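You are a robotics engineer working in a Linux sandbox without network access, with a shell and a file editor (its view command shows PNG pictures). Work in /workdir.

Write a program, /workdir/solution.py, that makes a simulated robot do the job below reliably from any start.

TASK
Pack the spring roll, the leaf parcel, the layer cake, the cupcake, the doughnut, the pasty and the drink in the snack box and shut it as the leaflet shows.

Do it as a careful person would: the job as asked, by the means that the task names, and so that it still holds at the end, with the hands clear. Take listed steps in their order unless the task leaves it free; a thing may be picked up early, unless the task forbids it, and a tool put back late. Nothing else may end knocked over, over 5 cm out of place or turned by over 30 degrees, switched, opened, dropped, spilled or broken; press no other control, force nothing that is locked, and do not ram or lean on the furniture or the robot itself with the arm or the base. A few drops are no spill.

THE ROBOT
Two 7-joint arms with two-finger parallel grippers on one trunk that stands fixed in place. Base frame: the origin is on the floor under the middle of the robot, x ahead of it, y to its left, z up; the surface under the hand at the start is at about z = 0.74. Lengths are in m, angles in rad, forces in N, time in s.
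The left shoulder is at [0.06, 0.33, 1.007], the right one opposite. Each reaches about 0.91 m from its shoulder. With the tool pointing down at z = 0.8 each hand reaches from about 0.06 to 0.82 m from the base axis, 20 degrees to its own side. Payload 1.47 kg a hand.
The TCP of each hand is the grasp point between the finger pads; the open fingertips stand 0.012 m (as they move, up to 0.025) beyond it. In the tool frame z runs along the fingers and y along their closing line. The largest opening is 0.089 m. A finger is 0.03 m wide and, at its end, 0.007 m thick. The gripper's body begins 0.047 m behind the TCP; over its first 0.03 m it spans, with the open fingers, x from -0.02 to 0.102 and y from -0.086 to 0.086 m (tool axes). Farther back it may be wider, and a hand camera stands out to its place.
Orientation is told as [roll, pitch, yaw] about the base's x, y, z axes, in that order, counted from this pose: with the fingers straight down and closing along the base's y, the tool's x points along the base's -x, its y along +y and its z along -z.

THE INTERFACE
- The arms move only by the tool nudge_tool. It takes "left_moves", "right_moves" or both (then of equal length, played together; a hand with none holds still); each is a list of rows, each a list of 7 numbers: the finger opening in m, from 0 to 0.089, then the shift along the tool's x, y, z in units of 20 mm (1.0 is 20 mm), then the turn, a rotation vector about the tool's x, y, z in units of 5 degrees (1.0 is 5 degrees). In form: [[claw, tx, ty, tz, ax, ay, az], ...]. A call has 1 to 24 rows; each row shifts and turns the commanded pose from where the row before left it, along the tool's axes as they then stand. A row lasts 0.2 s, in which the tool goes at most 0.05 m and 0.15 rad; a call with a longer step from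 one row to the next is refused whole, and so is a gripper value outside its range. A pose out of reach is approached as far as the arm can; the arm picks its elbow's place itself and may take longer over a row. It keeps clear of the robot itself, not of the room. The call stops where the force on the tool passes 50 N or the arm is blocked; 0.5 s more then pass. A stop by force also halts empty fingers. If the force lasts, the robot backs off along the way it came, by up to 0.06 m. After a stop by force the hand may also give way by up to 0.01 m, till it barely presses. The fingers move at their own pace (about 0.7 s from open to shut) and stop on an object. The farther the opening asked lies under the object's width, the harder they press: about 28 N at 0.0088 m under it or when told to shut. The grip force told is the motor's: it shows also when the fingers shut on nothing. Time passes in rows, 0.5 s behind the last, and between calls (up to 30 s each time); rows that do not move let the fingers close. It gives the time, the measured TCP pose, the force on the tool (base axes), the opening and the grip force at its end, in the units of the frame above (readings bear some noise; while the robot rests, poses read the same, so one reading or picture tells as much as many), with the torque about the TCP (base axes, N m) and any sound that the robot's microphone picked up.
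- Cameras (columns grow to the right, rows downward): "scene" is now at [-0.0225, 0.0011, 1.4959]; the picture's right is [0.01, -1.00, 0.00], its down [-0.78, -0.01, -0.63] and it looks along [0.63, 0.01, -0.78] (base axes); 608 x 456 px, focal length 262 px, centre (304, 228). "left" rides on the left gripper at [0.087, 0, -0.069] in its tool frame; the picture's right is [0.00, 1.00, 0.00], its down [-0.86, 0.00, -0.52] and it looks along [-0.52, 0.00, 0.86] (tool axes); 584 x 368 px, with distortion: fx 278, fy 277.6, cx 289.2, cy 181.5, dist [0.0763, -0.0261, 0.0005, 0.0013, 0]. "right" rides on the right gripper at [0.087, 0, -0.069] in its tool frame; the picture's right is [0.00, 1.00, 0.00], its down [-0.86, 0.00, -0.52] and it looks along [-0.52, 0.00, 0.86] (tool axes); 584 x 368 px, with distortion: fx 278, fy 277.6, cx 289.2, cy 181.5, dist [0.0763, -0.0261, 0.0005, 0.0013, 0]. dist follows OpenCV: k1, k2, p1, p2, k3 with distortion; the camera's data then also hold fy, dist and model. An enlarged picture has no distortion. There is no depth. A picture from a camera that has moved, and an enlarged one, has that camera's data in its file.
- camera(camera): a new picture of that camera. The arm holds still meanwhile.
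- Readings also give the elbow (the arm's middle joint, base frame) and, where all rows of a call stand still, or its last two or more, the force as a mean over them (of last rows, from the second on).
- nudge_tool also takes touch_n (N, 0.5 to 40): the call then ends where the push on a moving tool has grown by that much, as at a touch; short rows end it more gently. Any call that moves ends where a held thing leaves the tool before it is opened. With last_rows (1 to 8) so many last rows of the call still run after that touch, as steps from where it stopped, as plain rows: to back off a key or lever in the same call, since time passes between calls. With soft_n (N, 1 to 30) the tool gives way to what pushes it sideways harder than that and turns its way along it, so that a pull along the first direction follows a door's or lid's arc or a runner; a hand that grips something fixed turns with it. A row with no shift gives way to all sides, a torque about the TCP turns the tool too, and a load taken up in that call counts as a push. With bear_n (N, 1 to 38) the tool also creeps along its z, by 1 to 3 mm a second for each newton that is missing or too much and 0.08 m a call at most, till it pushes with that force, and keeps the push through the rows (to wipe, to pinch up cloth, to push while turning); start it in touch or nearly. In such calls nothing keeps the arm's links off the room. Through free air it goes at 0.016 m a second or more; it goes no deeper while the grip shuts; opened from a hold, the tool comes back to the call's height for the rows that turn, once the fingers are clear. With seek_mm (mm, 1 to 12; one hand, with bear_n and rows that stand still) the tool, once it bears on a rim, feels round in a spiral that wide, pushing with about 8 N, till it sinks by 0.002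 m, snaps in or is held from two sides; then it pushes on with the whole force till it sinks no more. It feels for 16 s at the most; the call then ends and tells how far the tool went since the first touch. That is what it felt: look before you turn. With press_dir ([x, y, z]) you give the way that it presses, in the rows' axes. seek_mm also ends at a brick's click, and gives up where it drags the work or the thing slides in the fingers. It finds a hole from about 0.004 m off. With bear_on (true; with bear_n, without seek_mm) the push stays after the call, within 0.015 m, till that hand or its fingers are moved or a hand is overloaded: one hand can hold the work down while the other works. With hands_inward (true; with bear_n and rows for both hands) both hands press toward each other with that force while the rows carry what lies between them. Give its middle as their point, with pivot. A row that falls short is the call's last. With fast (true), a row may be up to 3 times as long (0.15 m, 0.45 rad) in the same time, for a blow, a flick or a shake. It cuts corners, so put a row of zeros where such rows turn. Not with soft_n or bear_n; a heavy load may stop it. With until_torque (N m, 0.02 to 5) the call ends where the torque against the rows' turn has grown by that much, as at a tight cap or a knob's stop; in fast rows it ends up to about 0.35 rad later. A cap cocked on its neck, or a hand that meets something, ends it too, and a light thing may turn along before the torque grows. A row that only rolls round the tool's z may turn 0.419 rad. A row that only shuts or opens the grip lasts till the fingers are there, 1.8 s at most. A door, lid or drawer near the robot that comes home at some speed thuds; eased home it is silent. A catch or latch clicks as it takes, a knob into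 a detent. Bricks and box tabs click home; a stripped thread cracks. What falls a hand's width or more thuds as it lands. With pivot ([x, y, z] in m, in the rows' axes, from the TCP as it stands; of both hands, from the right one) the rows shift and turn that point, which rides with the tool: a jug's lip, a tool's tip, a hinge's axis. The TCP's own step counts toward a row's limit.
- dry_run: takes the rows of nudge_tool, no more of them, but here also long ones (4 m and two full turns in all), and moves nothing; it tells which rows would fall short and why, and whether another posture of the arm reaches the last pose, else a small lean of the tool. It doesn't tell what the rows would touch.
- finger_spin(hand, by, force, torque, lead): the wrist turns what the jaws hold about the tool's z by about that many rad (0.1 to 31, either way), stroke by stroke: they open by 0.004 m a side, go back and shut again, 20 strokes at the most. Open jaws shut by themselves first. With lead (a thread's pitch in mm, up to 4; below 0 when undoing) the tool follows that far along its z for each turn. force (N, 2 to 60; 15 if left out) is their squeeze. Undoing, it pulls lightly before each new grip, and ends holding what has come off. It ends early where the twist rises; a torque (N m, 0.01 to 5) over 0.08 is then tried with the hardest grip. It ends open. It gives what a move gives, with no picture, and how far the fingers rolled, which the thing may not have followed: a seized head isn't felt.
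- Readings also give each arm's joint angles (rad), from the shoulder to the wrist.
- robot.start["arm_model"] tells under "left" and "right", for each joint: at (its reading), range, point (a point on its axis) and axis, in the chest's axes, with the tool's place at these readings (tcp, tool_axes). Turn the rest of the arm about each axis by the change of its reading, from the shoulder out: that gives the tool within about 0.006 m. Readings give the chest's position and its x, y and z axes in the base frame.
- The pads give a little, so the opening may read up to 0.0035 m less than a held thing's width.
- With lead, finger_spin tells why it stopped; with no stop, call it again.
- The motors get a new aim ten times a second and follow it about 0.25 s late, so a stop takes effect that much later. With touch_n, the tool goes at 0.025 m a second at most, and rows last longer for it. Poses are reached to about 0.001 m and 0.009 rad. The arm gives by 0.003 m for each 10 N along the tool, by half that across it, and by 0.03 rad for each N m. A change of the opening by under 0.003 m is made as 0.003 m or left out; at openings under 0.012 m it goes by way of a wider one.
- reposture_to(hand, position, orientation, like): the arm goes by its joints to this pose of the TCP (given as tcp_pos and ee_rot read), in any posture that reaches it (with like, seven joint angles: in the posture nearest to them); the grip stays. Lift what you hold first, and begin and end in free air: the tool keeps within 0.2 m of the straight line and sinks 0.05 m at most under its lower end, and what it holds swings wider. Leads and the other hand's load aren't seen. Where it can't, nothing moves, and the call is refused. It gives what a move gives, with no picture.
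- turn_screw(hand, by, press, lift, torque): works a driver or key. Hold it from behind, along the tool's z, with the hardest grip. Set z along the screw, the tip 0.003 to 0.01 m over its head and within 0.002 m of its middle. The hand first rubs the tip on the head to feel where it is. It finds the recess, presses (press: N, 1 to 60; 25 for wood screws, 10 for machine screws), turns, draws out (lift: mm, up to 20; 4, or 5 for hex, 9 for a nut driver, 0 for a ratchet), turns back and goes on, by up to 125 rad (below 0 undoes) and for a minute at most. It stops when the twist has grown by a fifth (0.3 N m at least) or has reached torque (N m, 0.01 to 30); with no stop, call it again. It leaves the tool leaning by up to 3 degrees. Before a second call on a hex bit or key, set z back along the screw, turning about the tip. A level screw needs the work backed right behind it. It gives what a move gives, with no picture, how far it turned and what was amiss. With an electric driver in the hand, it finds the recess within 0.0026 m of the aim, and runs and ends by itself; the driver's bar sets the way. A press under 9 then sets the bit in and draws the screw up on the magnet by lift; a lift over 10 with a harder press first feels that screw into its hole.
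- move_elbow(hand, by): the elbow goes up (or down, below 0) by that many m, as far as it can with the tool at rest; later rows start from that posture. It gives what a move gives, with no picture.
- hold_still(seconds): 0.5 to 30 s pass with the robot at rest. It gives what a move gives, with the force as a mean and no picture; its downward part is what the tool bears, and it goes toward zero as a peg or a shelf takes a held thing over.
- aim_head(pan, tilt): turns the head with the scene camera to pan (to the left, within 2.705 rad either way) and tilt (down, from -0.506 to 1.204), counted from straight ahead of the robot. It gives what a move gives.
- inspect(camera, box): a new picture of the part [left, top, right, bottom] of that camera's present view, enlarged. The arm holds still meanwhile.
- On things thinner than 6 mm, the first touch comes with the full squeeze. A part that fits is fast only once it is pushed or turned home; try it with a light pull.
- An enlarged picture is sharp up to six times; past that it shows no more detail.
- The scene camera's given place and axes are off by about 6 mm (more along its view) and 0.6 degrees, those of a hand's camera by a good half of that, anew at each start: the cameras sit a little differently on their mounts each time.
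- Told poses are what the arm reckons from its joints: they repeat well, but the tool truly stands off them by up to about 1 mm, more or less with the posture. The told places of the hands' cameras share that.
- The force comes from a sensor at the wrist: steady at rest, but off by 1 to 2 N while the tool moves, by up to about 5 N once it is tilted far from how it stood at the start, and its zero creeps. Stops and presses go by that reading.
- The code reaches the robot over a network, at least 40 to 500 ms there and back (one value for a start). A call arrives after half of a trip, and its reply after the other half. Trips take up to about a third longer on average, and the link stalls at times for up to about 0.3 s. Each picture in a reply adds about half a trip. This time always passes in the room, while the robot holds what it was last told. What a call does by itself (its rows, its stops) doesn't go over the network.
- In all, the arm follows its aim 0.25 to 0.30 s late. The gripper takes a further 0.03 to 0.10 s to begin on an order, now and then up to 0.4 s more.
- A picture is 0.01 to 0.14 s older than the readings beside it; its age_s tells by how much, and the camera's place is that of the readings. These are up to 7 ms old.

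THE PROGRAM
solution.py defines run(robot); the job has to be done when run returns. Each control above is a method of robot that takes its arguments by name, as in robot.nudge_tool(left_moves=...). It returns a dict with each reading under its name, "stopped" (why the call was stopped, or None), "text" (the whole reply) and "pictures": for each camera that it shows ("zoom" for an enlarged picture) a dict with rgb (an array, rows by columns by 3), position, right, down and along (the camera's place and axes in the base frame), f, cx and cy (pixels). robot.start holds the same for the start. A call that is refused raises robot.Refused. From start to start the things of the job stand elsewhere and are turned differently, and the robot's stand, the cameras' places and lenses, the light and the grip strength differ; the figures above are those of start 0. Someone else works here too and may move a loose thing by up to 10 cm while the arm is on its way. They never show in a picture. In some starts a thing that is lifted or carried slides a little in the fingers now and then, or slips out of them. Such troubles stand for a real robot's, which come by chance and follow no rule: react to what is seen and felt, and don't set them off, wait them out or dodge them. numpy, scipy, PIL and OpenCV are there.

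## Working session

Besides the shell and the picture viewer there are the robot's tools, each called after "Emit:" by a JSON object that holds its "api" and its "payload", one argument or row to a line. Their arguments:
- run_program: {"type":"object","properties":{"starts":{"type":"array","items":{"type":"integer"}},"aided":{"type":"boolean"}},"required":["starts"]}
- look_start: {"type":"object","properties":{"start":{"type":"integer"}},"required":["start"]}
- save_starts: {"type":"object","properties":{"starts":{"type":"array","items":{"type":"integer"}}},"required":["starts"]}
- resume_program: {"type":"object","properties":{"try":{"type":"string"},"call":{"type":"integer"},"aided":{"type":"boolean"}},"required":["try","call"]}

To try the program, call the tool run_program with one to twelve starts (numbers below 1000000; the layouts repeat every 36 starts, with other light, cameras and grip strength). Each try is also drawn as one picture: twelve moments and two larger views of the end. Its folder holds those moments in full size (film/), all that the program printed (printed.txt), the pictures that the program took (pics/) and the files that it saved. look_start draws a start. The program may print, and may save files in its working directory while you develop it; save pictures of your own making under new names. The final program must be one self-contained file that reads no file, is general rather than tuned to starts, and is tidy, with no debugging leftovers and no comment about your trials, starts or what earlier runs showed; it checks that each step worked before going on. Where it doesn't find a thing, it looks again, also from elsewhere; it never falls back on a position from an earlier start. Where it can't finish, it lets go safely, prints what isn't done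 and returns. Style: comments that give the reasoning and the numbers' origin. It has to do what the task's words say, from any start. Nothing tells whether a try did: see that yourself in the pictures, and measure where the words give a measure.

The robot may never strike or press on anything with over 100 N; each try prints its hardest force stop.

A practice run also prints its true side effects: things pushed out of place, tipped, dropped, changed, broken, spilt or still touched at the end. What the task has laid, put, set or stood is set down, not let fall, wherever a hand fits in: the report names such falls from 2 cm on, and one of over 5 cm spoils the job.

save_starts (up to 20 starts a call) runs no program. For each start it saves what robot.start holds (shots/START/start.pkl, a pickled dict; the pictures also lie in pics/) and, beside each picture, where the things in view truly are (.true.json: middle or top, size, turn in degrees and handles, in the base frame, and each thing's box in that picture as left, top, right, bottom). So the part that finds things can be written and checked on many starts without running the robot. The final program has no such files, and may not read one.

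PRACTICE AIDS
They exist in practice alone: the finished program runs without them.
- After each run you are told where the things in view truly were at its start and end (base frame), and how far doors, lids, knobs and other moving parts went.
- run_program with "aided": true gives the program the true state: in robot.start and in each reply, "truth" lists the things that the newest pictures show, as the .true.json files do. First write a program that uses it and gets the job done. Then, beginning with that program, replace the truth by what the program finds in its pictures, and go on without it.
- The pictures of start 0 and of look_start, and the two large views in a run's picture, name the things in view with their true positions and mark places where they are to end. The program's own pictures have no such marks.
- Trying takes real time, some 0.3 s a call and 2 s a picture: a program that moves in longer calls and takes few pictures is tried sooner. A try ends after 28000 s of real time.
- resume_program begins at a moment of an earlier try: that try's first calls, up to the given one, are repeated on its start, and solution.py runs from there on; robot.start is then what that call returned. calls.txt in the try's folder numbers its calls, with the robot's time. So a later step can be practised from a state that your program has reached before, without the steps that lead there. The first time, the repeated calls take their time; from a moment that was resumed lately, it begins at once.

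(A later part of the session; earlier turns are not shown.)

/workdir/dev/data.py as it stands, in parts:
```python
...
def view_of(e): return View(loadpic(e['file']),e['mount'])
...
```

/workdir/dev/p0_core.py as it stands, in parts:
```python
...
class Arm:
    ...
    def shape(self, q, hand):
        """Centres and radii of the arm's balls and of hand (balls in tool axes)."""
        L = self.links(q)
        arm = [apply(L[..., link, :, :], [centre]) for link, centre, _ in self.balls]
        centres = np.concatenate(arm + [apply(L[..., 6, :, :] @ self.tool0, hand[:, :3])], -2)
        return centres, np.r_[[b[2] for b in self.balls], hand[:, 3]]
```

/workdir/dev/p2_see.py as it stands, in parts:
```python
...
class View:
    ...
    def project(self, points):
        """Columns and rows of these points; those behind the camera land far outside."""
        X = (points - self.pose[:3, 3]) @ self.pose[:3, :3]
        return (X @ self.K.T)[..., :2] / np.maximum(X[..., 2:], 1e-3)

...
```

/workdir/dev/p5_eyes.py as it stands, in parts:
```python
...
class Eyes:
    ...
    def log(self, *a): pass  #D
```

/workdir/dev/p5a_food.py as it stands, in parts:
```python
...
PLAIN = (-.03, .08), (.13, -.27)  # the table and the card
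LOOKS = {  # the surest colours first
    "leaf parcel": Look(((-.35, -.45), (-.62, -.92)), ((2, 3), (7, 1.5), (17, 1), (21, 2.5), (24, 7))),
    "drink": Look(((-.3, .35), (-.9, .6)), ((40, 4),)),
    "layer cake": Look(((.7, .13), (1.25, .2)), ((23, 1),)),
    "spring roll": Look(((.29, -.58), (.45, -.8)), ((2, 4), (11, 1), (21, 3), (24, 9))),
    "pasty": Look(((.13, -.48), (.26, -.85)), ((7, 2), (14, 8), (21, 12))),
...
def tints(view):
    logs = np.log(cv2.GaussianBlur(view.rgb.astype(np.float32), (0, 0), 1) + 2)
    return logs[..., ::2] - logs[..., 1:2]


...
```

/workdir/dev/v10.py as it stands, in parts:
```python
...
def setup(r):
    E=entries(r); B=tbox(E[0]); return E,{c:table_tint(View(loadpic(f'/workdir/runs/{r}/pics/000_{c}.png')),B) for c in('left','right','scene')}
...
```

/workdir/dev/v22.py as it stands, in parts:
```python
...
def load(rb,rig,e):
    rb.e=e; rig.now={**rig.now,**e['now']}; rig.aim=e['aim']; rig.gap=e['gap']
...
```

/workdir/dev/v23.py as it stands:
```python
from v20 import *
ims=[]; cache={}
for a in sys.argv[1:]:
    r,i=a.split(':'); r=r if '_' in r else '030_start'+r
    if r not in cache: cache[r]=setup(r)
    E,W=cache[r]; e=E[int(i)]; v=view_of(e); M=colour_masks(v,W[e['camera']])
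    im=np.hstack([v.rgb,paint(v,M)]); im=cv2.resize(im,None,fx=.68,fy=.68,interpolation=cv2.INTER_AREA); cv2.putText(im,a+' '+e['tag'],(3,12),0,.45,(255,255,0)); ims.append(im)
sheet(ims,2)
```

Emit:
{"api": "run_program", "payload": {
  "starts": [47,53,54,55,56,57],
  "aided": true
}}

```text
start 47: the program ran to its end; ended at 754 s after 434 calls; force stops 0; side effects: none; picture: runs/052_start47/film.png
truly, at the start (base frame, m): spring roll middle [0.652, -0.159, 0.753], turned -1.0 degrees; snack box inside top [0.559, 0.01, 0.742], turned -90.0 degrees; layer cake middle [0.453, -0.19, 0.752], turned 73.0 degrees; cupcake middle [0.517, 0.246, 0.759], turned 90.0 degrees; doughnut middle [0.661, 0.288, 0.751], turned 175.0 degrees; drink middle [0.703, 0.109, 0.76], turned -176.0 degrees; snack box middle [0.555, 0.01, 0.741], turned -90.0 degrees; snack box left lid wing middle [0.628, 0.135, 0.886], turned to 0.0 degrees (shut 90.0, open 0.0); snack box right lid wing middle [0.629, -0.114, 0.886], turned to 0.0 degrees (shut 90.0, open 0.0); snack box right wall top middle [0.555, -0.094, 0.811], turned to 90.0 degrees (shut 90.0, open 0.0); snack box right front ear middle [0.515, -0.093, 0.774], turned to 89.6 degrees (shut 90.0, open 0.0); snack box tuck flap middle [0.629, 0.01, 0.988], turned to 0.0 degrees (shut 90.0, open 0.0); snack box right outer wall middle [0.555, -0.096, 0.776], turned to 89.6 degrees (shut 90.0, open 0.0); snack box right inner wall middle [0.555, -0.091, 0.776], turned to 90.0 degrees (shut 90.0, open 0.0); snack box left wall top middle [0.555, 0.114, 0.811], turned to 90.0 degrees (shut 90.0, open 0.0); snack box lid middle [0.629, 0.01, 0.883], turned to 0.0 degrees (shut 90.0, open 0.0)
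truly, at the end (base frame, m): spring roll middle [0.543, 0.085, 0.755], turned 2.0 degrees; doughnut middle [0.601, 0.041, 0.753], turned 166.0 degrees; pasty middle [0.533, 0.032, 0.752], turned -179.0 degrees; snack box middle [0.56, 0.013, 0.741], turned -89.0 degrees; short teal divider middle [0.485, 0.505, 0.768], turned -90.0 degrees; long white divider middle [0.525, 0.505, 0.768], turned -90.0 degrees; snack box left wall top middle [0.558, 0.117, 0.811], turned to 89.8 degrees (shut 90.0, open 0.0); divider rack middle [0.525, 0.505, 0.75], turned -90.0 degrees; snack box right wall top middle [0.561, -0.091, 0.811], turned to 90.3 degrees (shut 90.0, open 0.0); snack box left lid wing middle [0.556, 0.111, 0.783], turned to 89.0 degrees (shut 90.0, open 0.0); snack box left outer wall middle [0.558, 0.119, 0.776], turned to 89.6 degrees (shut 90.0, open 0.0); long white divider middle [0.565, 0.505, 0.768], turned -90.0 degrees; snack box left inner wall middle [0.558, 0.114, 0.776], turned to 89.8 degrees (shut 90.0, open 0.0); snack box front wall middle [0.486, 0.012, 0.776], turned to 89.2 degrees (shut 90.0, open 0.0); snack box tuck flap middle [0.488, 0.012, 0.777], turned to 89.8 degrees (shut 90.0, open 0.0); snack box lid middle [0.56, 0.013, 0.81], turned to 89.8 degrees (shut 90.0, open 0.0)
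truly, parts that move: snack box left lid wing turns from 90 (shut) to 0 (open) degrees: 0 at the start, -0.2 to 94.9 on the way, 89 at the end; snack box right lid wing turns from 90 (shut) to 0 (open) degrees: 0 at the start, 0 to 93.6 on the way, 88.5 at the end; snack box right wall top turns from 90 (shut) to 0 (open) degrees: 90 at the start, 89.9 to 90.5 on the way, 90.3 at the end; snack box right front ear turns from 90 (shut) to 0 (open) degrees: 89.6 at the start, 89.6 to 89.7 on the way, 89.6 at the end; snack box tuck flap turns from 90 (shut) to 0 (open) degrees: 0 at the start, 0 to 127.3 on the way, 89.8 at the end; snack box right outer wall turns from 90 (shut) to 0 (open) degrees: 89.6 at the start, 89.6 to 89.9 on the way, 89.7 at the end; snack box right inner wall turns from 90 (shut) to 0 (open) degrees: 90 at the start, 89.8 to 90.5 on the way, 89.8 at the end; snack box left wall top turns from 90 (shut) to 0 (open) degrees: 90 at the start, 89.7 to 90 on the way, 89.8 at the end
leaflet [ 0.198 -0.349] -5.3 0.29
survey t30 box [0. 3.] spri 5 leaf 6 laye 2 cupc 1 doug 1 past 5 drin 3
spring roll room [-0.04  0.04] []
sprin r 0.7 0.0 ok s p t112
leaf parcel room [-0.12  0.  ] []
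leaf  l 4.1 2.0 aside
leaf  l 0.8 0.0 ok s p p t257
layer r 1.0 0.0 ok   moved at stage 1 False 0.0
layer r 1.0 0.0 ok   on lifting 0.014
layer r 1.0 0.0 ok   moved at stage 1 False 0.0
layer l 1.3 0.0 ok   gap 26.7 w 27.2 1.1 0.6
 s p t379
cupca l 0.7 0.0 ok s p t437
dough l 0.9 0.0 ok s p t495
pasty r 2.6 0.4 aside
   moved at stage 1 True 0.054
pasty l 2.5 0.4 aside
   gap 30.6 w 32.0 5.4 5.1
pasty l 0.9 0.0 ok s t600
drink l 0.4 0.0 ok room 3 s 14,0/0 t647
shut 0.88 0.86 0.78 0.52
All seven are in the box, and it is shut.

start 53: the program ran to its end; ended at 706 s after 388 calls; force stops 0; side effects: none; picture: runs/052_start53/film.png
truly, at the start (base frame, m): snack box inside top [0.609, 0.01, 0.742], turned -90.0 degrees; leaf parcel middle [0.7, 0.175, 0.752], turned 72.0 degrees; layer cake middle [0.67, -0.179, 0.752], turned -63.0 degrees; cupcake middle [0.452, 0.133, 0.759], turned -69.0 degrees; doughnut middle [0.895, 0.264, 0.751], turned -36.0 degrees; pasty middle [0.553, 0.327, 0.75], turned -155.0 degrees; drink middle [0.692, 0.324, 0.76], turned 99.0 degrees; snack box middle [0.605, 0.01, 0.741], turned -90.0 degrees; snack box tuck flap middle [0.679, 0.01, 0.988], turned to 0.0 degrees (shut 90.0, open 0.0); snack box right lid wing middle [0.679, -0.114, 0.886], turned to 0.0 degrees (shut 90.0, open 0.0); snack box right wall top middle [0.605, -0.094, 0.811], turned to 90.0 degrees (shut 90.0, open 0.0); snack box right front ear middle [0.565, -0.093, 0.774], turned to 89.6 degrees (shut 90.0, open 0.0); snack box lid middle [0.679, 0.01, 0.883], turned to 0.0 degrees (shut 90.0, open 0.0); snack box front wall middle [0.531, 0.01, 0.776], turned to 90.0 degrees (shut 90.0, open 0.0); snack box right outer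 wall middle [0.605, -0.096, 0.776], turned to 89.6 degrees (shut 90.0, open 0.0); snack box right inner wall middle [0.605, -0.091, 0.776], turned to 90.0 degrees (shut 90.0, open 0.0)
truly, at the end (base frame, m): spring roll middle [0.592, 0.085, 0.755], turned 4.0 degrees; snack box inside top [0.616, 0.012, 0.742], turned -90.0 degrees; doughnut middle [0.654, 0.038, 0.753], turned -127.0 degrees; pasty middle [0.585, 0.03, 0.752], turned -180.0 degrees; snack box middle [0.612, 0.012, 0.741], turned -90.0 degrees; short teal divider middle [0.535, 0.505, 0.768], turned -90.0 degrees; long white divider middle [0.575, 0.505, 0.768], turned -90.0 degrees; snack box left wall top middle [0.611, 0.116, 0.811], turned to 89.8 degrees (shut 90.0, open 0.0); divider rack middle [0.575, 0.505, 0.75], turned -90.0 degrees; snack box right wall top middle [0.612, -0.092, 0.811], turned to 90.7 degrees (shut 90.0, open 0.0); snack box left lid wing middle [0.609, 0.11, 0.782], turned to 89.0 degrees (shut 90.0, open 0.0); long white divider middle [0.615, 0.505, 0.768], turned -90.0 degrees; snack box left outer wall middle [0.611, 0.118, 0.776], turned to 89.6 degrees (shut 90.0, open 0.0); snack box left inner wall middle [0.611, 0.113, 0.776], turned to 89.8 degrees (shut 90.0, open 0.0); snack box front wall middle [0.538, 0.012, 0.776], turned to 89.2 degrees (shut 90.0, open 0.0); snack box tuck flap middle [0.54, 0.012, 0.776], turned to 89.6 degrees (shut 90.0, open 0.0)
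truly, parts that move: snack box tuck flap turns from 90 (shut) to 0 (open) degrees: 0 at the start, 0 to 125.3 on the way, 89.6 at the end; snack box right lid wing turns from 90 (shut) to 0 (open) degrees: 0 at the start, 0 to 93.9 on the way, 88.5 at the end; snack box right wall top turns from 90 (shut) to 0 (open) degrees: 90 at the start, 90 to 90.9 on the way, 90.7 at the end; snack box right front ear turns from 90 (shut) to 0 (open) degrees: 89.6 at the start, 89.6 to 89.6 on the way, 89.6 at the end; snack box lid turns from 90 (shut) to 0 (open) degrees: 0 at the start, -0.2 to 90.1 on the way, 90.1 at the end; snack box front wall turns from 90 (shut) to 0 (open) degrees: 90 at the start, 89.2 to 90 on the way, 89.2 at the end; snack box right outer wall turns from 90 (shut) to 0 (open) degrees: 89.6 at the start, 89.6 to 89.8 on the way, 89.6 at the end; snack box right inner wall turns from 90 (shut) to 0 (open) degrees: 90 at the start, 89.2 to 90.1 on the way, 89.2 at the end
leaflet [ 0.216 -0.385] 1.2 0.31
survey t29 box [2. 1.] spri 1 leaf 1 laye 1 cupc 2 doug 3 past 1 drin 0
spring roll room [-0.04  0.08] []
sprin r 2.8 0.8 aside
sprin r 0.8 0.0 ok s p t174
leaf parcel room [-0.04 -0.04] []
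leaf  l 0.9 0.0 ok s p p t271
layer cake room [-0.    0.04] []
layer r 0.7 0.0 ok   gap 28.5 w 28.3 5.3 0.6
 s 4,0/1 p t350
cupca l 0.7 0.0 ok s p t407
dough l 3.1 0.8 aside
dough l 0.9 0.0 ok s p t516
pasty l 1.4 0.4 ok s 1,-4/9 t553
drink l 0.4 0.0 ok room 3 s 15,0/0 t602
shut 0.81 0.86 0.76 0.64
All seven are in the box, and it is shut.

start 54: the program ran to its end; ended at 819 s after 465 calls; force stops 0; side effects: none; picture: runs/052_start54/film.png
truly, at the start (base frame, m): spring roll middle [0.382, -0.306, 0.753], turned 142.0 degrees; snack box inside top [0.559, -0.04, 0.742], turned -90.0 degrees; leaf parcel middle [0.458, -0.22, 0.752], turned -89.0 degrees; layer cake middle [0.561, -0.211, 0.752], turned 78.0 degrees; cupcake middle [0.633, 0.234, 0.759], turned -165.0 degrees; doughnut middle [0.793, 0.079, 0.751], turned 145.0 degrees; pasty middle [0.731, 0.305, 0.75], turned 129.0 degrees; snack box middle [0.555, -0.04, 0.741], turned -90.0 degrees; snack box left lid wing middle [0.628, 0.085, 0.886], turned to 0.0 degrees (shut 90.0, open 0.0); snack box left wall top middle [0.555, 0.064, 0.811], turned to 90.0 degrees (shut 90.0, open 0.0); snack box right lid wing middle [0.629, -0.164, 0.886], turned to 0.0 degrees (shut 90.0, open 0.0); snack box tuck flap middle [0.629, -0.04, 0.988], turned to 0.0 degrees (shut 90.0, open 0.0); snack box right wall top middle [0.555, -0.144, 0.811], turned to 90.0 degrees (shut 90.0, open 0.0); snack box left front ear middle [0.515, 0.064, 0.774], turned to 89.6 degrees (shut 90.0, open 0.0); snack box left outer wall middle [0.555, 0.066, 0.776], turned to 89.6 degrees (shut 90.0, open 0.0); snack box left inner wall middle [0.555, 0.061, 0.776], turned to 90.0 degrees (shut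 90.0, open 0.0)
truly, at the end (base frame, m): spring roll middle [0.5, -0.048, 0.755], turned -179.0 degrees; snack box inside top [0.521, -0.12, 0.742], turned -90.0 degrees; leaf parcel middle [0.552, -0.192, 0.754], turned 0.0 degrees; layer cake middle [0.483, -0.195, 0.754], turned 180.0 degrees; cupcake middle [0.56, -0.149, 0.761], turned 131.0 degrees; doughnut middle [0.559, -0.095, 0.753], turned 11.0 degrees; pasty middle [0.492, -0.108, 0.752], turned 0.0 degrees; drink middle [0.77, -0.024, 0.76], turned 35.0 degrees; snack box middle [0.517, -0.12, 0.741], turned -90.0 degrees; snack box left lid wing middle [0.591, 0.004, 0.886], turned to -0.0 degrees (shut 90.0, open 0.0); snack box lid middle [0.591, -0.121, 0.883], turned to 0.0 degrees (shut 90.0, open 0.0); snack box tuck flap middle [0.591, -0.121, 0.988], turned to -0.0 degrees (shut 90.0, open 0.0); snack box left back ear middle [0.557, -0.017, 0.774], turned to 89.6 degrees (shut 90.0, open 0.0); snack box left wall top middle [0.517, -0.017, 0.811], turned to 89.9 degrees (shut 90.0, open 0.0); snack box back wall middle [0.591, -0.121, 0.776], turned to 90.0 degrees (shut 90.0, open 0.0); snack box left outer wall middle [0.517, -0.014, 0.776], turned to 89.6 degrees (shut 90.0, open 0.0)
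truly, parts that move: snack box left lid wing turns from 90 (shut) to 0 (open) degrees: 0 at the start, 0 to 0 on the way, -0 at the end; snack box left wall top turns from 90 (shut) to 0 (open) degrees: 90 at the start, 89.9 to 90 on the way, 89.9 at the end; snack box right lid wing turns from 90 (shut) to 0 (open) degrees: 0 at the start, 0 to 0 on the way, 0 at the end; snack box tuck flap turns from 90 (shut) to 0 (open) degrees: 0 at the start, 0 to 0 on the way, -0 at the end; snack box right wall top turns from 90 (shut) to 0 (open) degrees: 90 at the start, 89.9 to 90.3 on the way, 90.3 at the end; snack box left front ear turns from 90 (shut) to 0 (open) degrees: 89.6 at the start, 89.6 to 89.6 on the way, 89.6 at the end; snack box left outer wall turns from 90 (shut) to 0 (open) degrees: 89.6 at the start, 89.6 to 89.6 on the way, 89.6 at the end; snack box left inner wall turns from 90 (shut) to 0 (open) degrees: 90 at the start, 89.9 to 90 on the way, 89.9 at the end
leaflet [ 0.166 -0.315] 2.8 0.35
survey t37 box [ 2. -1.] spri 3 leaf 1 laye 1 cupc 2 doug 2 past 1 drin 2
sprin r 0.8 0.0 ok s p t94
leaf  r 0.8 0.0 ok s p p t165
layer r 1.0 0.0 ok   !! t=193 heard: thu
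   lost on the way
layer r 0.8 0.0 ok s TILT 180 p TILT 180 t254
cupca l 0.7 0.0 ok s p t307
dough l 2.5 0.4 aside
dough l 1.0 0.0 ok s p t406
pasty l 0.9 0.0 ok   blocked at stage 0
pasty l 3.2 0.9 aside
pasty l 0.9 0.0 ok   sag 0.0 over 0.004
 s 4,-9/-1 t508
drink room [-0.04 -0.08] []
drink l 2.4 0.6 aside
 room 1   moved at stage 0 False 0.0
drink l 2.4 0.6 aside
 room 1   moved at stage 0 False 0.0
drink l 2.4 0.6 aside
 room 1   moved at stage 0 False 0.0
drink l 3.7 2.0 aside
 room 1   moved at stage 0 False 0.0
drink l 3.7 2.0 aside
 room 1   moved at stage 0 False 0.0
drink l 3.7 2.0 aside
 room 1   moved at stage 0 False 0.0
drink l 4.4 2.0 aside
 room 1   moved at stage 0 False 0.0
drink l 2.4 0.6 aside
 room 1   moved at stage 0 False 0.0
drink l 4.4 2.0 aside
 room 1   moved at stage 0 False 0.0
drink l 2.4 0.6 aside
 room 1   moved at stage 0 False 0.0
drink l 2.4 0.6 aside
 room 1   moved at stage 0 False 0.0
Stopped, as the drink didn't get into the box. Not packed: drink. The box isn't shut.

start 55: the program ran to its end; ended at 669 s after 390 calls; force stops 0; side effects: none; picture: runs/052_start55/film.png
truly, at the start (base frame, m): spring roll middle [0.437, 0.1, 0.753], turned 122.0 degrees; snack box inside top [0.559, 0.01, 0.742], turned -90.0 degrees; leaf parcel middle [0.573, -0.289, 0.752], turned -22.0 degrees; cupcake middle [0.514, 0.218, 0.759], turned 178.0 degrees; pasty middle [0.853, 0.211, 0.75], turned -54.0 degrees; drink middle [0.642, 0.293, 0.76], turned -10.0 degrees; snack box middle [0.555, 0.01, 0.741], turned -90.0 degrees; snack box left lid wing middle [0.629, 0.135, 0.886], turned to 0.0 degrees (shut 90.0, open 0.0); snack box left wall top middle [0.555, 0.114, 0.811], turned to 90.0 degrees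 (shut 90.0, open 0.0); snack box left front ear middle [0.515, 0.114, 0.774], turned to 89.6 degrees (shut 90.0, open 0.0); snack box left outer wall middle [0.555, 0.116, 0.776], turned to 89.6 degrees (shut 90.0, open 0.0); snack box left inner wall middle [0.555, 0.111, 0.776], turned to 90.0 degrees (shut 90.0, open 0.0); snack box tuck flap middle [0.629, 0.01, 0.988], turned to 0.0 degrees (shut 90.0, open 0.0); snack box lid middle [0.629, 0.01, 0.883], turned to 0.0 degrees (shut 90.0, open 0.0); snack box front wall middle [0.481, 0.01, 0.776], turned to 90.0 degrees (shut 90.0, open 0.0); snack box right lid wing middle [0.629, -0.115, 0.886], turned to 0.0 degrees (shut 90.0, open 0.0)
truly, at the end (base frame, m): spring roll middle [0.544, 0.082, 0.755], turned -180.0 degrees; doughnut middle [0.604, 0.034, 0.753], turned -124.0 degrees; pasty middle [0.534, 0.027, 0.752], turned 179.0 degrees; snack box middle [0.56, 0.008, 0.741], turned -91.0 degrees; short teal divider middle [0.485, 0.505, 0.768], turned -90.0 degrees; long white divider middle [0.525, 0.505, 0.768], turned -90.0 degrees; snack box left wall top middle [0.562, 0.112, 0.811], turned to 90.2 degrees (shut 90.0, open 0.0); snack box right wall top middle [0.558, -0.095, 0.811], turned to 90.6 degrees (shut 90.0, open 0.0); divider rack middle [0.525, 0.505, 0.75], turned -90.0 degrees; long white divider middle [0.565, 0.505, 0.768], turned -90.0 degrees; snack box left lid wing middle [0.559, 0.107, 0.783], turned to 88.5 degrees (shut 90.0, open 0.0); snack box left outer wall middle [0.562, 0.114, 0.776], turned to 89.7 degrees (shut 90.0, open 0.0); snack box left inner wall middle [0.562, 0.11, 0.776], turned to 89.9 degrees (shut 90.0, open 0.0); snack box front wall middle [0.486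, 0.01, 0.776], turned to 89.2 degrees (shut 90.0, open 0.0); snack box tuck flap middle [0.488, 0.01, 0.777], turned to 89.8 degrees (shut 90.0, open 0.0); snack box lid middle [0.559, 0.008, 0.81], turned to 89.8 degrees (shut 90.0, open 0.0)
truly, parts that move: snack box left lid wing turns from 90 (shut) to 0 (open) degrees: 0 at the start, -0.4 to 93.8 on the way, 88.5 at the end; snack box left wall top turns from 90 (shut) to 0 (open) degrees: 90 at the start, 89.9 to 90.2 on the way, 90.2 at the end; snack box left front ear turns from 90 (shut) to 0 (open) degrees: 89.6 at the start, 89.6 to 89.7 on the way, 89.6 at the end; snack box left outer wall turns from 90 (shut) to 0 (open) degrees: 89.6 at the start, 89.6 to 89.8 on the way, 89.7 at the end; snack box left inner wall turns from 90 (shut) to 0 (open) degrees: 90 at the start, 89.8 to 90.1 on the way, 89.9 at the end; snack box tuck flap turns from 90 (shut) to 0 (open) degrees: 0 at the start, 0 to 125.3 on the way, 89.8 at the end; snack box lid turns from 90 (shut) to 0 (open) degrees: 0 at the start, -0.4 to 89.8 on the way, 89.8 at the end; snack box front wall turns from 90 (shut) to 0 (open) degrees: 90 at the start, 89.2 to 90 on the way, 89.2 at the end
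leaflet [ 0.205 -0.356] 1.4 0.28
survey t25 box [ 2. -1.] spri 1 leaf 6 laye 3 cupc 3 doug 2 past 3 drin 3
sprin l 1.6 0.4 ok s p t80
leaf  r 0.7 0.0 ok s p p t148
layer cake room [-0.04  0.04] []
layer r 2.5 0.4 aside
layer r 0.8 0.0 ok s p 4,2/-7 true+[-4. -2.] t269
cupca l 0.9 0.0 ok s p t322
doughnut room [-0.08 -0.04] []
dough l 1.2 0.2 ok s p t404
pasty l 2.9 0.8 aside
   on lifting None
pasty l 2.9 0.8 aside
   gap 29.7 w 30.7 2.6 2.5
pasty l 0.9 0.0 ok   gap 29.7 w 31.2 3.8 3.6
 s t526
drink l 0.4 0.0 ok room 3 s 18,0/0 t567
shut 0.85 0.84 0.78 0.54
All seven are in the box, and it is shut.

start 56: the program ran to its end; ended at 601 s after 317 calls; force stops 0; side effects: none; picture: runs/052_start56/film.png
truly, at the start (base frame, m): spring roll middle [0.333, -0.242, 0.753], turned 37.0 degrees; snack box inside top [0.559, -0.04, 0.742], turned -90.0 degrees; leaf parcel middle [0.423, -0.042, 0.752], turned -108.0 degrees; layer cake middle [0.567, -0.356, 0.752], turned 65.0 degrees; doughnut middle [0.553, 0.156, 0.751], turned 3.0 degrees; pasty middle [0.506, 0.297, 0.75], turned -91.0 degrees; drink middle [0.67, 0.233, 0.76], turned -164.0 degrees; snack box middle [0.555, -0.04, 0.741], turned -90.0 degrees; snack box tuck flap middle [0.629, -0.04, 0.988], turned to 0.0 degrees (shut 90.0, open 0.0); snack box left lid wing middle [0.628, 0.085, 0.886], turned to 0.0 degrees (shut 90.0, open 0.0); snack box right lid wing middle [0.629, -0.164, 0.886], turned to 0.0 degrees (shut 90.0, open 0.0); snack box right wall top middle [0.555, -0.144, 0.811], turned to 90.0 degrees (shut 90.0, open 0.0); snack box left wall top middle [0.555, 0.064, 0.811], turned to 90.0 degrees (shut 90.0, open 0.0); snack box right front ear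 middle [0.515, -0.143, 0.774], turned to 89.6 degrees (shut 90.0, open 0.0); snack box lid middle [0.629, -0.04, 0.883], turned to 0.0 degrees (shut 90.0, open 0.0); snack box left front ear middle [0.515, 0.064, 0.774], turned to 89.6 degrees (shut 90.0, open 0.0)
truly, at the end (base frame, m): spring roll middle [0.541, 0.035, 0.755], turned 179.0 degrees; snack box inside top [0.563, -0.039, 0.742], turned -90.0 degrees; doughnut middle [0.6, -0.012, 0.753], turned -40.0 degrees; pasty middle [0.532, -0.02, 0.752], turned -180.0 degrees; snack box middle [0.559, -0.039, 0.741], turned -90.0 degrees; short teal divider middle [0.485, 0.455, 0.768], turned -90.0 degrees; long white divider middle [0.525, 0.455, 0.768], turned -90.0 degrees; snack box right front ear middle [0.519, -0.143, 0.775], turned to 89.6 degrees (shut 90.0, open 0.0); snack box right wall top middle [0.559, -0.143, 0.811], turned to 90.3 degrees (shut 90.0, open 0.0); divider rack middle [0.525, 0.455, 0.75], turned -90.0 degrees; long white divider middle [0.565, 0.455, 0.768], turned -90.0 degrees; snack box right lid wing middle [0.556, -0.137, 0.783], turned to 88.8 degrees (shut 90.0, open 0.0); snack box right outer wall middle [0.559, -0.145, 0.776], turned to 89.6 degrees (shut 90.0, open 0.0); snack box left wall top middle [0.559, 0.065, 0.811], turned to 90.1 degrees (shut 90.0, open 0.0); snack box front wall middle [0.485, -0.039, 0.776], turned to 89.2 degrees (shut 90.0, open 0.0); snack box tuck flap middle [0.487, -0.039, 0.777], turned to 90.0 degrees (shut 90.0, open 0.0)
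truly, parts that move: snack box tuck flap turns from 90 (shut) to 0 (open) degrees: 0 at the start, 0 to 126.5 on the way, 90 at the end; snack box left lid wing turns from 90 (shut) to 0 (open) degrees: 0 at the start, 0 to 94.5 on the way, 88.6 at the end; snack box right lid wing turns from 90 (shut) to 0 (open) degrees: 0 at the start, -0.1 to 94.2 on the way, 88.8 at the end; snack box right wall top turns from 90 (shut) to 0 (open) degrees: 90 at the start, 89.9 to 90.6 on the way, 90.3 at the end; snack box left wall top turns from 90 (shut) to 0 (open) degrees: 90 at the start, 89.9 to 90.3 on the way, 90.1 at the end; snack box right front ear turns from 90 (shut) to 0 (open) degrees: 89.6 at the start, 89.6 to 89.6 on the way, 89.6 at the end; snack box lid turns from 90 (shut) to 0 (open) degrees: 0 at the start, -0.2 to 89.7 on the way, 89.7 at the end; snack box left front ear turns from 90 (shut) to 0 (open) degrees: 89.6 at the start, 89.6 to 89.7 on the way, 89.6 at the end
leaflet [ 0.165 -0.273] 2.6 0.42
survey t31 box [1. 1.] spri 10 leaf 1 laye 1 cupc 2 doug 1 past 3 drin 1
sprin r 0.9 0.0 ok s p t93
leaf  r 3.1 0.4 ok   moved at stage 1 True 0.083
leaf  l 1.5 0.2 ok s p p t191
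layer r 0.8 0.0 ok s p t255
cupcake room [-0.08 -0.08] []
cupca l 0.9 0.0 ok s p t341
dough l 0.9 0.0 ok s p t399
pasty l 0.9 0.0 ok s t445
drink l 0.4 0.0 ok s t490
shut 0.82 0.87 0.78 0.72
All seven are in the box, and it is shut.

start 57: the program ran to its end; ended at 684 s after 368 calls; force stops 0; side effects: none; picture: runs/052_start57/film.png
truly, at the start (base frame, m): spring roll middle [0.451, -0.116, 0.753], turned 139.0 degrees; snack box inside top [0.609, 0.06, 0.742], turned -90.0 degrees; layer cake middle [0.641, -0.3, 0.752], turned -4.0 degrees; cupcake middle [0.784, 0.405, 0.759], turned 85.0 degrees; doughnut middle [0.839, 0.185, 0.751], turned -33.0 degrees; pasty middle [0.687, 0.29, 0.75], turned -79.0 degrees; drink middle [0.573, 0.36, 0.76], turned -75.0 degrees; snack box middle [0.605, 0.06, 0.741], turned -90.0 degrees; snack box tuck flap middle [0.678, 0.06, 0.988], turned to 0.0 degrees (shut 90.0, open 0.0); snack box right lid wing middle [0.679, -0.064, 0.886], turned to 0.0 degrees (shut 90.0, open 0.0); snack box right wall top middle [0.605, -0.044, 0.811], turned to 90.0 degrees (shut 90.0, open 0.0); snack box right front ear middle [0.565, -0.043, 0.774], turned to 89.6 degrees (shut 90.0, open 0.0); snack box left lid wing middle [0.678, 0.185, 0.886], turned to 0.0 degrees (shut 90.0, open 0.0); snack box lid middle [0.678, 0.06, 0.883], turned to 0.0 degrees (shut 90.0, open 0.0); snack box front wall middle [0.531, 0.06, 0.776], turned to 90.0 degrees (shut 90.0, open 0.0); snack box right outer wall middle [0.605, -0.046, 0.776], turned to 89.6 degrees (shut 90.0, open 0.0)
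truly, at the end (base frame, m): spring roll middle [0.59, 0.139, 0.755], turned 180.0 degrees; snack box inside top [0.611, 0.063, 0.742], turned -90.0 degrees; doughnut middle [0.649, 0.092, 0.753], turned -142.0 degrees; pasty middle [0.579, 0.084, 0.752], turned 180.0 degrees; drink middle [0.571, 0.038, 0.762], turned -136.0 degrees; snack box middle [0.607, 0.063, 0.741], turned -90.0 degrees; snack box left wall top middle [0.607, 0.167, 0.811], turned to 90.0 degrees (shut 90.0, open 0.0); snack box left lid wing middle [0.605, 0.162, 0.782], turned to 88.6 degrees (shut 90.0, open 0.0); snack box left outer wall middle [0.607, 0.169, 0.776], turned to 89.6 degrees (shut 90.0, open 0.0); snack box left inner wall middle [0.607, 0.165, 0.776], turned to 90.0 degrees (shut 90.0, open 0.0); snack box front wall middle [0.533, 0.064, 0.776], turned to 89.2 degrees (shut 90.0, open 0.0); snack box tuck flap middle [0.535, 0.064, 0.775], turned to 89.1 degrees (shut 90.0, open 0.0); long white divider middle [0.575, 0.555, 0.768], turned -90.0 degrees; snack box lid middle [0.606, 0.063, 0.809], turned to 90.5 degrees (shut 90.0, open 0.0); divider rack middle [0.575, 0.555, 0.75], turned -90.0 degrees; snack box right wall top middle [0.606, -0.04, 0.811], turned to 90.2 degrees (shut 90.0, open 0.0)
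truly, parts that move: snack box tuck flap turns from 90 (shut) to 0 (open) degrees: 0 at the start, 0 to 126.1 on the way, 89.1 at the end; snack box right lid wing turns from 90 (shut) to 0 (open) degrees: 0 at the start, -0.1 to 94.2 on the way, 88.9 at the end; snack box right wall top turns from 90 (shut) to 0 (open) degrees: 90 at the start, 90 to 90.5 on the way, 90.2 at the end; snack box right front ear turns from 90 (shut) to 0 (open) degrees: 89.6 at the start, 89.6 to 89.6 on the way, 89.6 at the end; snack box left lid wing turns from 90 (shut) to 0 (open) degrees: 0 at the start, -0.1 to 95 on the way, 88.6 at the end; snack box lid turns from 90 (shut) to 0 (open) degrees: 0 at the start, -0.1 to 90.5 on the way, 90.5 at the end; snack box front wall turns from 90 (shut) to 0 (open) degrees: 90 at the start, 89.2 to 90 on the way, 89.2 at the end; snack box right outer wall turns from 90 (shut) to 0 (open) degrees: 89.6 at the start, 89.6 to 89.7 on the way, 89.6 at the end
leaflet [ 0.192 -0.366] -0.9 0.43
survey t36 box [1. 4.] spri 2 leaf 4 laye 5 cupc 7 doug 2 past 2 drin 3
sprin r 0.7 0.0 ok s p t97
leaf parcel room [-0.08 -0.12] []
leaf  l 2.6 0.6 aside
leaf  l 0.8 0.0 ok   gap 28.2 w 28.3 1.1 0.8
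 s p p t252
layer r 0.8 0.0 ok s p t324
cupca l 1.3 0.2 ok s 0,4/0 p t382
dough l 2.6 0.4 aside
dough l 1.0 0.0 ok s p t480
pasty l 0.9 0.0 ok s t525
drink l 0.4 0.0 ok s -7,1/0 t569
shut 0.88 0.87 0.77 0.71
All seven are in the box, and it is shut.
```

```bash
cd /workdir/dev; python3 - <<'E'
import pickle
for r in ('052_start54','052_start47'):
    L=pickle.load(open(f'/workdir/runs/{r}/log.pkl','rb'))
    print(r,[(i,e['tag'][-9:]) for i,e in enumerate(L) if e['tag'].startswith('pick pack '+('drink' if '54' in r else 'layer'))])
E
cat v20.py | head -30
```

```text
052_start54 [(70, 'k drink 0'), (71, 'k drink 0'), (74, 'k drink 0'), (75, 'k drink 0'), (78, 'k drink 0'), (79, 'k drink 0'), (82, 'k drink 0'), (83, 'k drink 0'), (86, 'k drink 0'), (87, 'k drink 0'), (90, 'k drink 0'), (91, 'k drink 0'), (94, 'k drink 0'), (95, 'k drink 0'), (98, 'k drink 0'), (99, 'k drink 0'), (102, 'k drink 0'), (103, 'k drink 0'), (106, 'k drink 0'), (107, 'k drink 0'), (110, 'k drink 0'), (111, 'k drink 0')]
052_start47 [(30, 'er cake 0'), (31, 'er cake 1'), (32, 'er cake 1'), (33, 'er cake 0'), (34, 'er cake 1'), (35, 'er cake 2'), (37, 'er cake 2'), (38, 'er cake 0'), (39, 'er cake 1'), (40, 'er cake 1'), (41, 'er cake 0'), (42, 'er cake 1'), (43, 'er cake 2')]
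from v10 import *
exec(open('p1_rig.py').read()); exec(open('p5_eyes.py').read())
COL=np.array([(0,255,0),(0,0,255),(255,0,0),(255,160,0),(255,255,0),(255,0,255),(0,255,255)])
def paint(v,M):
    o=v.rgb.copy()//2
    for c,m in zip(COL,M.values()): o[m>.5]=c
    return o
if __name__=='__main__':
  ims=[]
  for n in (0,9,23,26):
    th=truth_of(n); c=th['snack box']['centre']; B=shift(*c[:2],TABLE)
    for cam in('right',):
        v=View(loadpic(f'/workdir/shots/{n}/pics/000_{cam}.png')); M=colour_masks(v,table_tint(v,B)); x,y=v.project(np.array([th['layer cake']['centre']]))[0]
        A=np.array([[4,0,150-4*x],[0,4,150-4*y]]); ims+=[cv2.warpAffine(i,A,(300,300),flags=cv2.INTER_CUBIC) for i in (v.rgb,paint(v,M))]
  sheet(ims,4)
```

```bash
cd /workdir/dev; python3 v23.py 052_start54:70 052_start54:73 052_start54:82 052_start54:102 052_start47:30 052_start47:31 052_start47:34 052_start47:36
```

```text
(no output)
```

View /workdir/pics/a.png

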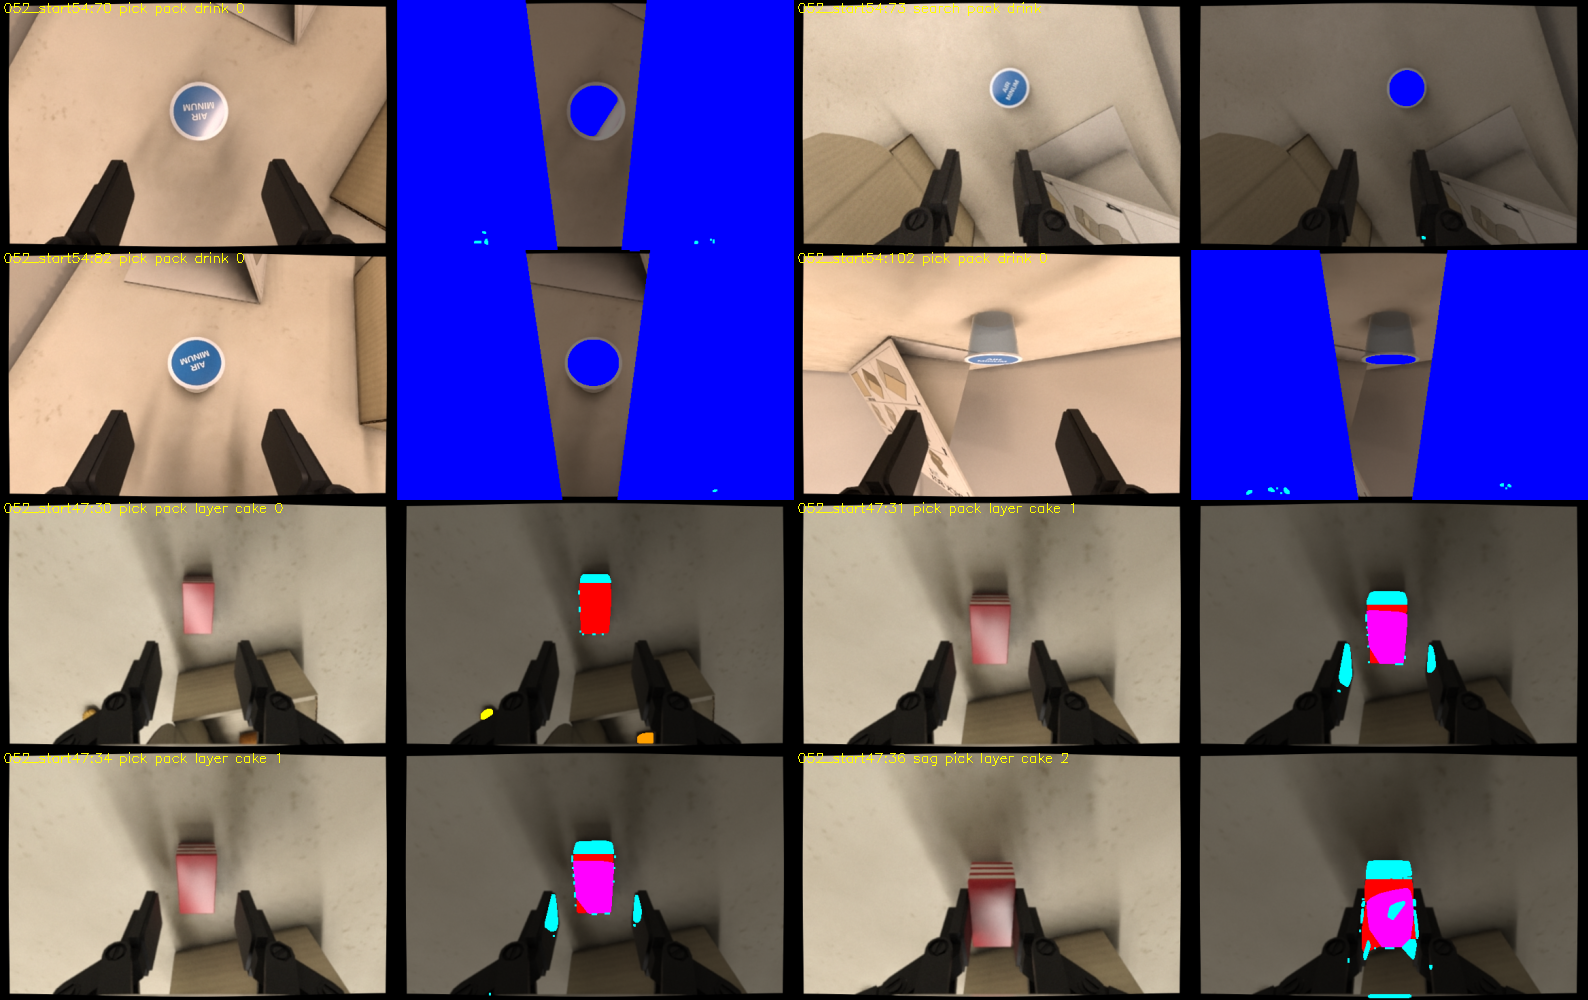

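```bash
cd /workdir/dev; cat v10.py | head -40; cat > v26.py <<'E'
from v20 import *
out=[]
runs=[os.path.basename(os.path.dirname(p)) for p in sorted(glob.glob('/workdir/runs/0[3-5]*/log.pkl')) if p.split('/')[3][:3] in('034','036','037','044','052')]
for r in runs[int(sys.argv[1])::2]:
    E,W=setup(r)
    for i,e in enumerate(E):
        if e['camera']=='scene' and i>10: continue
        v=view_of(e); tint=tints(v)-np.float32(W[e['camera']]); D=[]
        for a,b in np.float32([l.tints for l in LOOKS.values()]+[PLAIN]):
            al=np.clip((tint-a)@(b-a)/((b-a)@(b-a)),0,1); D.append(cv2.magnitude(*cv2.split(tint-a-al[...,None]*(b-a))))
        near=np.argmin(D,0); ca,cu=2,5
        n,lab=cv2.connectedComponents(cv2.morphologyEx(np.uint8((near==ca)|(near==cu)),cv2.MORPH_OPEN,np.ones((3,3))))
        for nm in('layer cake','cupcake'):
            t=e['truth'].get(nm)
            if not t or nm not in e['seen']: continue
            x,y=v.project(np.array([[*t['centre'][:2],t['foot_top_z'][1]-.003]]))[0].round().astype(int)
            if not(0<=x<lab.shape[1] and 0<=y<lab.shape[0]) or lab[y,x]==0: continue
            m=lab==lab[y,x]; T=tint[m]; R=v.rgb[m][:,0].astype(float); pk=near[m]==cu
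            out.append((r,i,nm,m.sum(),1-pk.mean(),np.mean(T[:,1]-T[:,0]*(.18+R/800)),np.mean((T[:,1]-T[:,0]*(.18+R/800))[pk]) if pk.any() else -1,*np.percentile(T[:,0],[50,90,98]),np.median(T[:,1]),np.median(R)))
pickle.dump(out,open(f'o{sys.argv[1]}.pkl','wb'))
E
(OMP_NUM_THREADS=1 python3 v26.py 0 & OMP_NUM_THREADS=1 python3 v26.py 1; wait); python3 - <<'E'
import pickle,numpy as np
O=pickle.load(open('o0.pkl','rb'))+pickle.load(open('o1.pkl','rb'))
np.set_printoptions(precision=2,suppress=True,linewidth=150)
for nm in('layer cake','cupcake'):
    A=np.array([o[3:] for o in O if o[2]==nm and o[3]>60]); print(nm,len(A)); print(np.percentile(A,[0,.5,2,10,50,90,98,99.5,100],axis=0))
print([ (o[0],o[1],*np.round(o[3:],2).tolist()) for o in O if o[2]=='layer cake' and o[3]>60 and o[4]<.3][:25])
E
```

```text
from data import *
from v7 import tbox
exec(open('p4_plan.py').read()); exec(open('p5a_food.py').read())
RUNS=['030_start0','030_start28','030_start1','030_start9']
def table_tint(v,bench):
    pts=apply(bench,np.dstack([*np.meshgrid(np.linspace(-.34,.3,120),np.linspace(-.5,.38,160)),np.zeros((160,120))]))
    return np.median(v.sample(tints(v),pts)[v.shows(pts,[])],0)
def setup(r):
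    E=entries(r); B=tbox(E[0]); return E,{c:table_tint(View(loadpic(f'/workdir/runs/{r}/pics/000_{c}.png')),B) for c in('left','right','scene')}
def occl(e,n):
    sc=Scene(tbox(e)); sc.foods={k:true_pose(t) for k,t in e['truth'].items() if k in FOODS and k in e['seen']}
    c=e['camera']; return sc.tray()+sc.lid()+sc.food_slabs(n)+(finger_slabs(e['aim'][c],e['gap'][c]) if c!='scene' else [])
if __name__=='__main__':
    rows=[]; rng=np.random.default_rng(0); t0=time.time()
    for r in RUNS:
        E,W=setup(r)
        for i,e in enumerate(E[:75]):
            v=view_of(e); M=colour_masks(v,W[e['camera']])
            for n in FOODS:
                if n not in e['seen'] or e['truth'][n]['tilt']>3: continue
                P=true_pose(e['truth'][n]); s=fit_food(v,M,n,P@shift(*rng.uniform(-.004,.004,2))@turn(z=rng.uniform(-.1,.1)),occl(e,n))
                d=s.pose[:3,3]-P[:3,3]; ray=P[:3,3]-v.pose[:3,3]; u=ray[:2]/np.linalg.norm(ray[:2])
                rows.append(dict(r=r,i=i,n=n,cam=e['camera'],tag=e['tag'],dist=np.linalg.norm(ray),slope=np.linalg.norm(ray[:2])/-ray[2],match=s.match,share=s.share,d=d[:2]*1e3,rad=d[:2]@u*1e3,loc=(inverse(P)@s.pose)[:2,3]*1e3,yaw=wrap(heading(s.pose)-heading(P),np.pi)/DEG))
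    pickle.dump(rows,open('rows.pkl','wb')); print(len(rows),time.time()-t0)
layer cake 705
[[   63.       0.      -0.28    -1.       0.28     0.44     0.47     0.04    46.  ]
 [  100.2      0.07    -0.26    -0.16     0.28     0.49     0.65     0.06    48.52]
 [  189.16     0.23    -0.25    -0.15     0.38     0.68     0.78     0.08    62.08]
 [ 1126.2      0.85    -0.23    -0.14     0.77     0.93     0.98     0.12    85.  ]
 [ 3206.       0.97    -0.19    -0.11     0.99     1.09     1.11     0.14   136.  ]
 [ 7306.4      1.      -0.13    -0.02     1.08     1.18     1.21     0.18   195.  ]
 [ 8678.48     1.      -0.04     0.03     1.13     1.23     1.27     0.19   220.92]
 [ 9584.2      1.      -0.02     0.06     1.16     1.26     1.3      0.2    228.48]
 [15562.       1.      -0.02     0.09     1.19     1.29     1.32     0.21   239.  ]]
cupcake 482
[[   78.       0.       0.01     0.01     0.21     0.29     0.31     0.14    42.  ]
 [   80.41     0.       0.03     0.03     0.25     0.3      0.32     0.16    52.  ]
 [  111.62     0.       0.03     0.03     0.26     0.33     0.36     0.17    62.24]
 [ 1011.4      0.       0.05     0.05     0.29     0.36     0.41     0.18    93.1 ]
 [ 2515.5      0.       0.06     0.06     0.33     0.42     0.47     0.2    160.  ]
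 [ 8515.6      0.01     0.09     0.09     0.41     0.48     0.52     0.22   217.45]
 [ 9519.28     0.02     0.1      0.1      0.43     0.5      0.56     0.23   238.  ]
 [10080.98     0.04     0.1      0.1      0.45     0.51     0.6      0.24   248.59]
 [16504.       0.07     0.12     0.12     0.45     0.51     0.62     0.24   253.  ]]
[('036_start40', 67, 2673.0, 0.28, -0.04, -0.02, 0.4, 0.68, 0.73, 0.13, 181.0), ('037_start41', 20, 4040.0, 0.2, -0.04, -0.02, 0.35, 0.69, 0.87, 0.12, 190.0), ('037_start41', 46, 3274.0, 0.23, -0.05, -0.02, 0.36, 0.65, 0.71, 0.12, 208.0), ('037_start41', 70, 2923.0, 0.25, -0.04, -0.01, 0.38, 0.65, 0.7, 0.12, 181.0), ('044_start51', 37, 3024.0, 0.3, -0.05, -0.02, 0.4, 0.72, 0.78, 0.13, 191.0), ('052_start47', 30, 3305.0, 0.09, -0.02, -0.01, 0.3, 0.53, 0.68, 0.13, 223.0), ('052_start47', 31, 4820.0, 0.17, -0.02, 0.0, 0.3, 0.62, 0.78, 0.13, 191.0), ('052_start47', 32, 3257.0, 0.07, -0.02, -0.01, 0.28, 0.49, 0.66, 0.13, 220.0), ('052_start47', 33, 3291.0, 0.07, -0.02, -0.01, 0.28, 0.49, 0.65, 0.13, 222.0), ('052_start47', 34, 4834.0, 0.18, -0.02, -0.0, 0.31, 0.64, 0.78, 0.13, 205.0), ('052_start47', 37, 3269.0, 0.08, -0.02, -0.01, 0.28, 0.51, 0.67, 0.13, 225.0), ('052_start47', 38, 3258.0, 0.06, -0.02, -0.01, 0.28, 0.47, 0.65, 0.13, 221.0), ('052_start47', 39, 4803.0, 0.17, -0.02, 0.0, 0.3, 0.62, 0.78, 0.13, 193.0), ('052_start47', 40, 3265.0, 0.06, -0.02, -0.01, 0.28, 0.48, 0.65, 0.13, 229.0), ('052_start47', 41, 3600.0, 0.07, -0.02, -0.02, 0.3, 0.5, 0.62, 0.12, 192.0), ('052_start47', 42, 5451.0, 0.23, -0.04, -0.01, 0.36, 0.71, 0.92, 0.12, 165.0), ('052_start54', 1, 1110.0, 0.12, -0.08, -0.07, 0.41, 0.56, 0.64, 0.13, 239.0), ('052_start53', 4, 1929.0, 0.0, -0.03, -0.03, 0.37, 0.44, 0.47, 0.14, 193.0)]
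```

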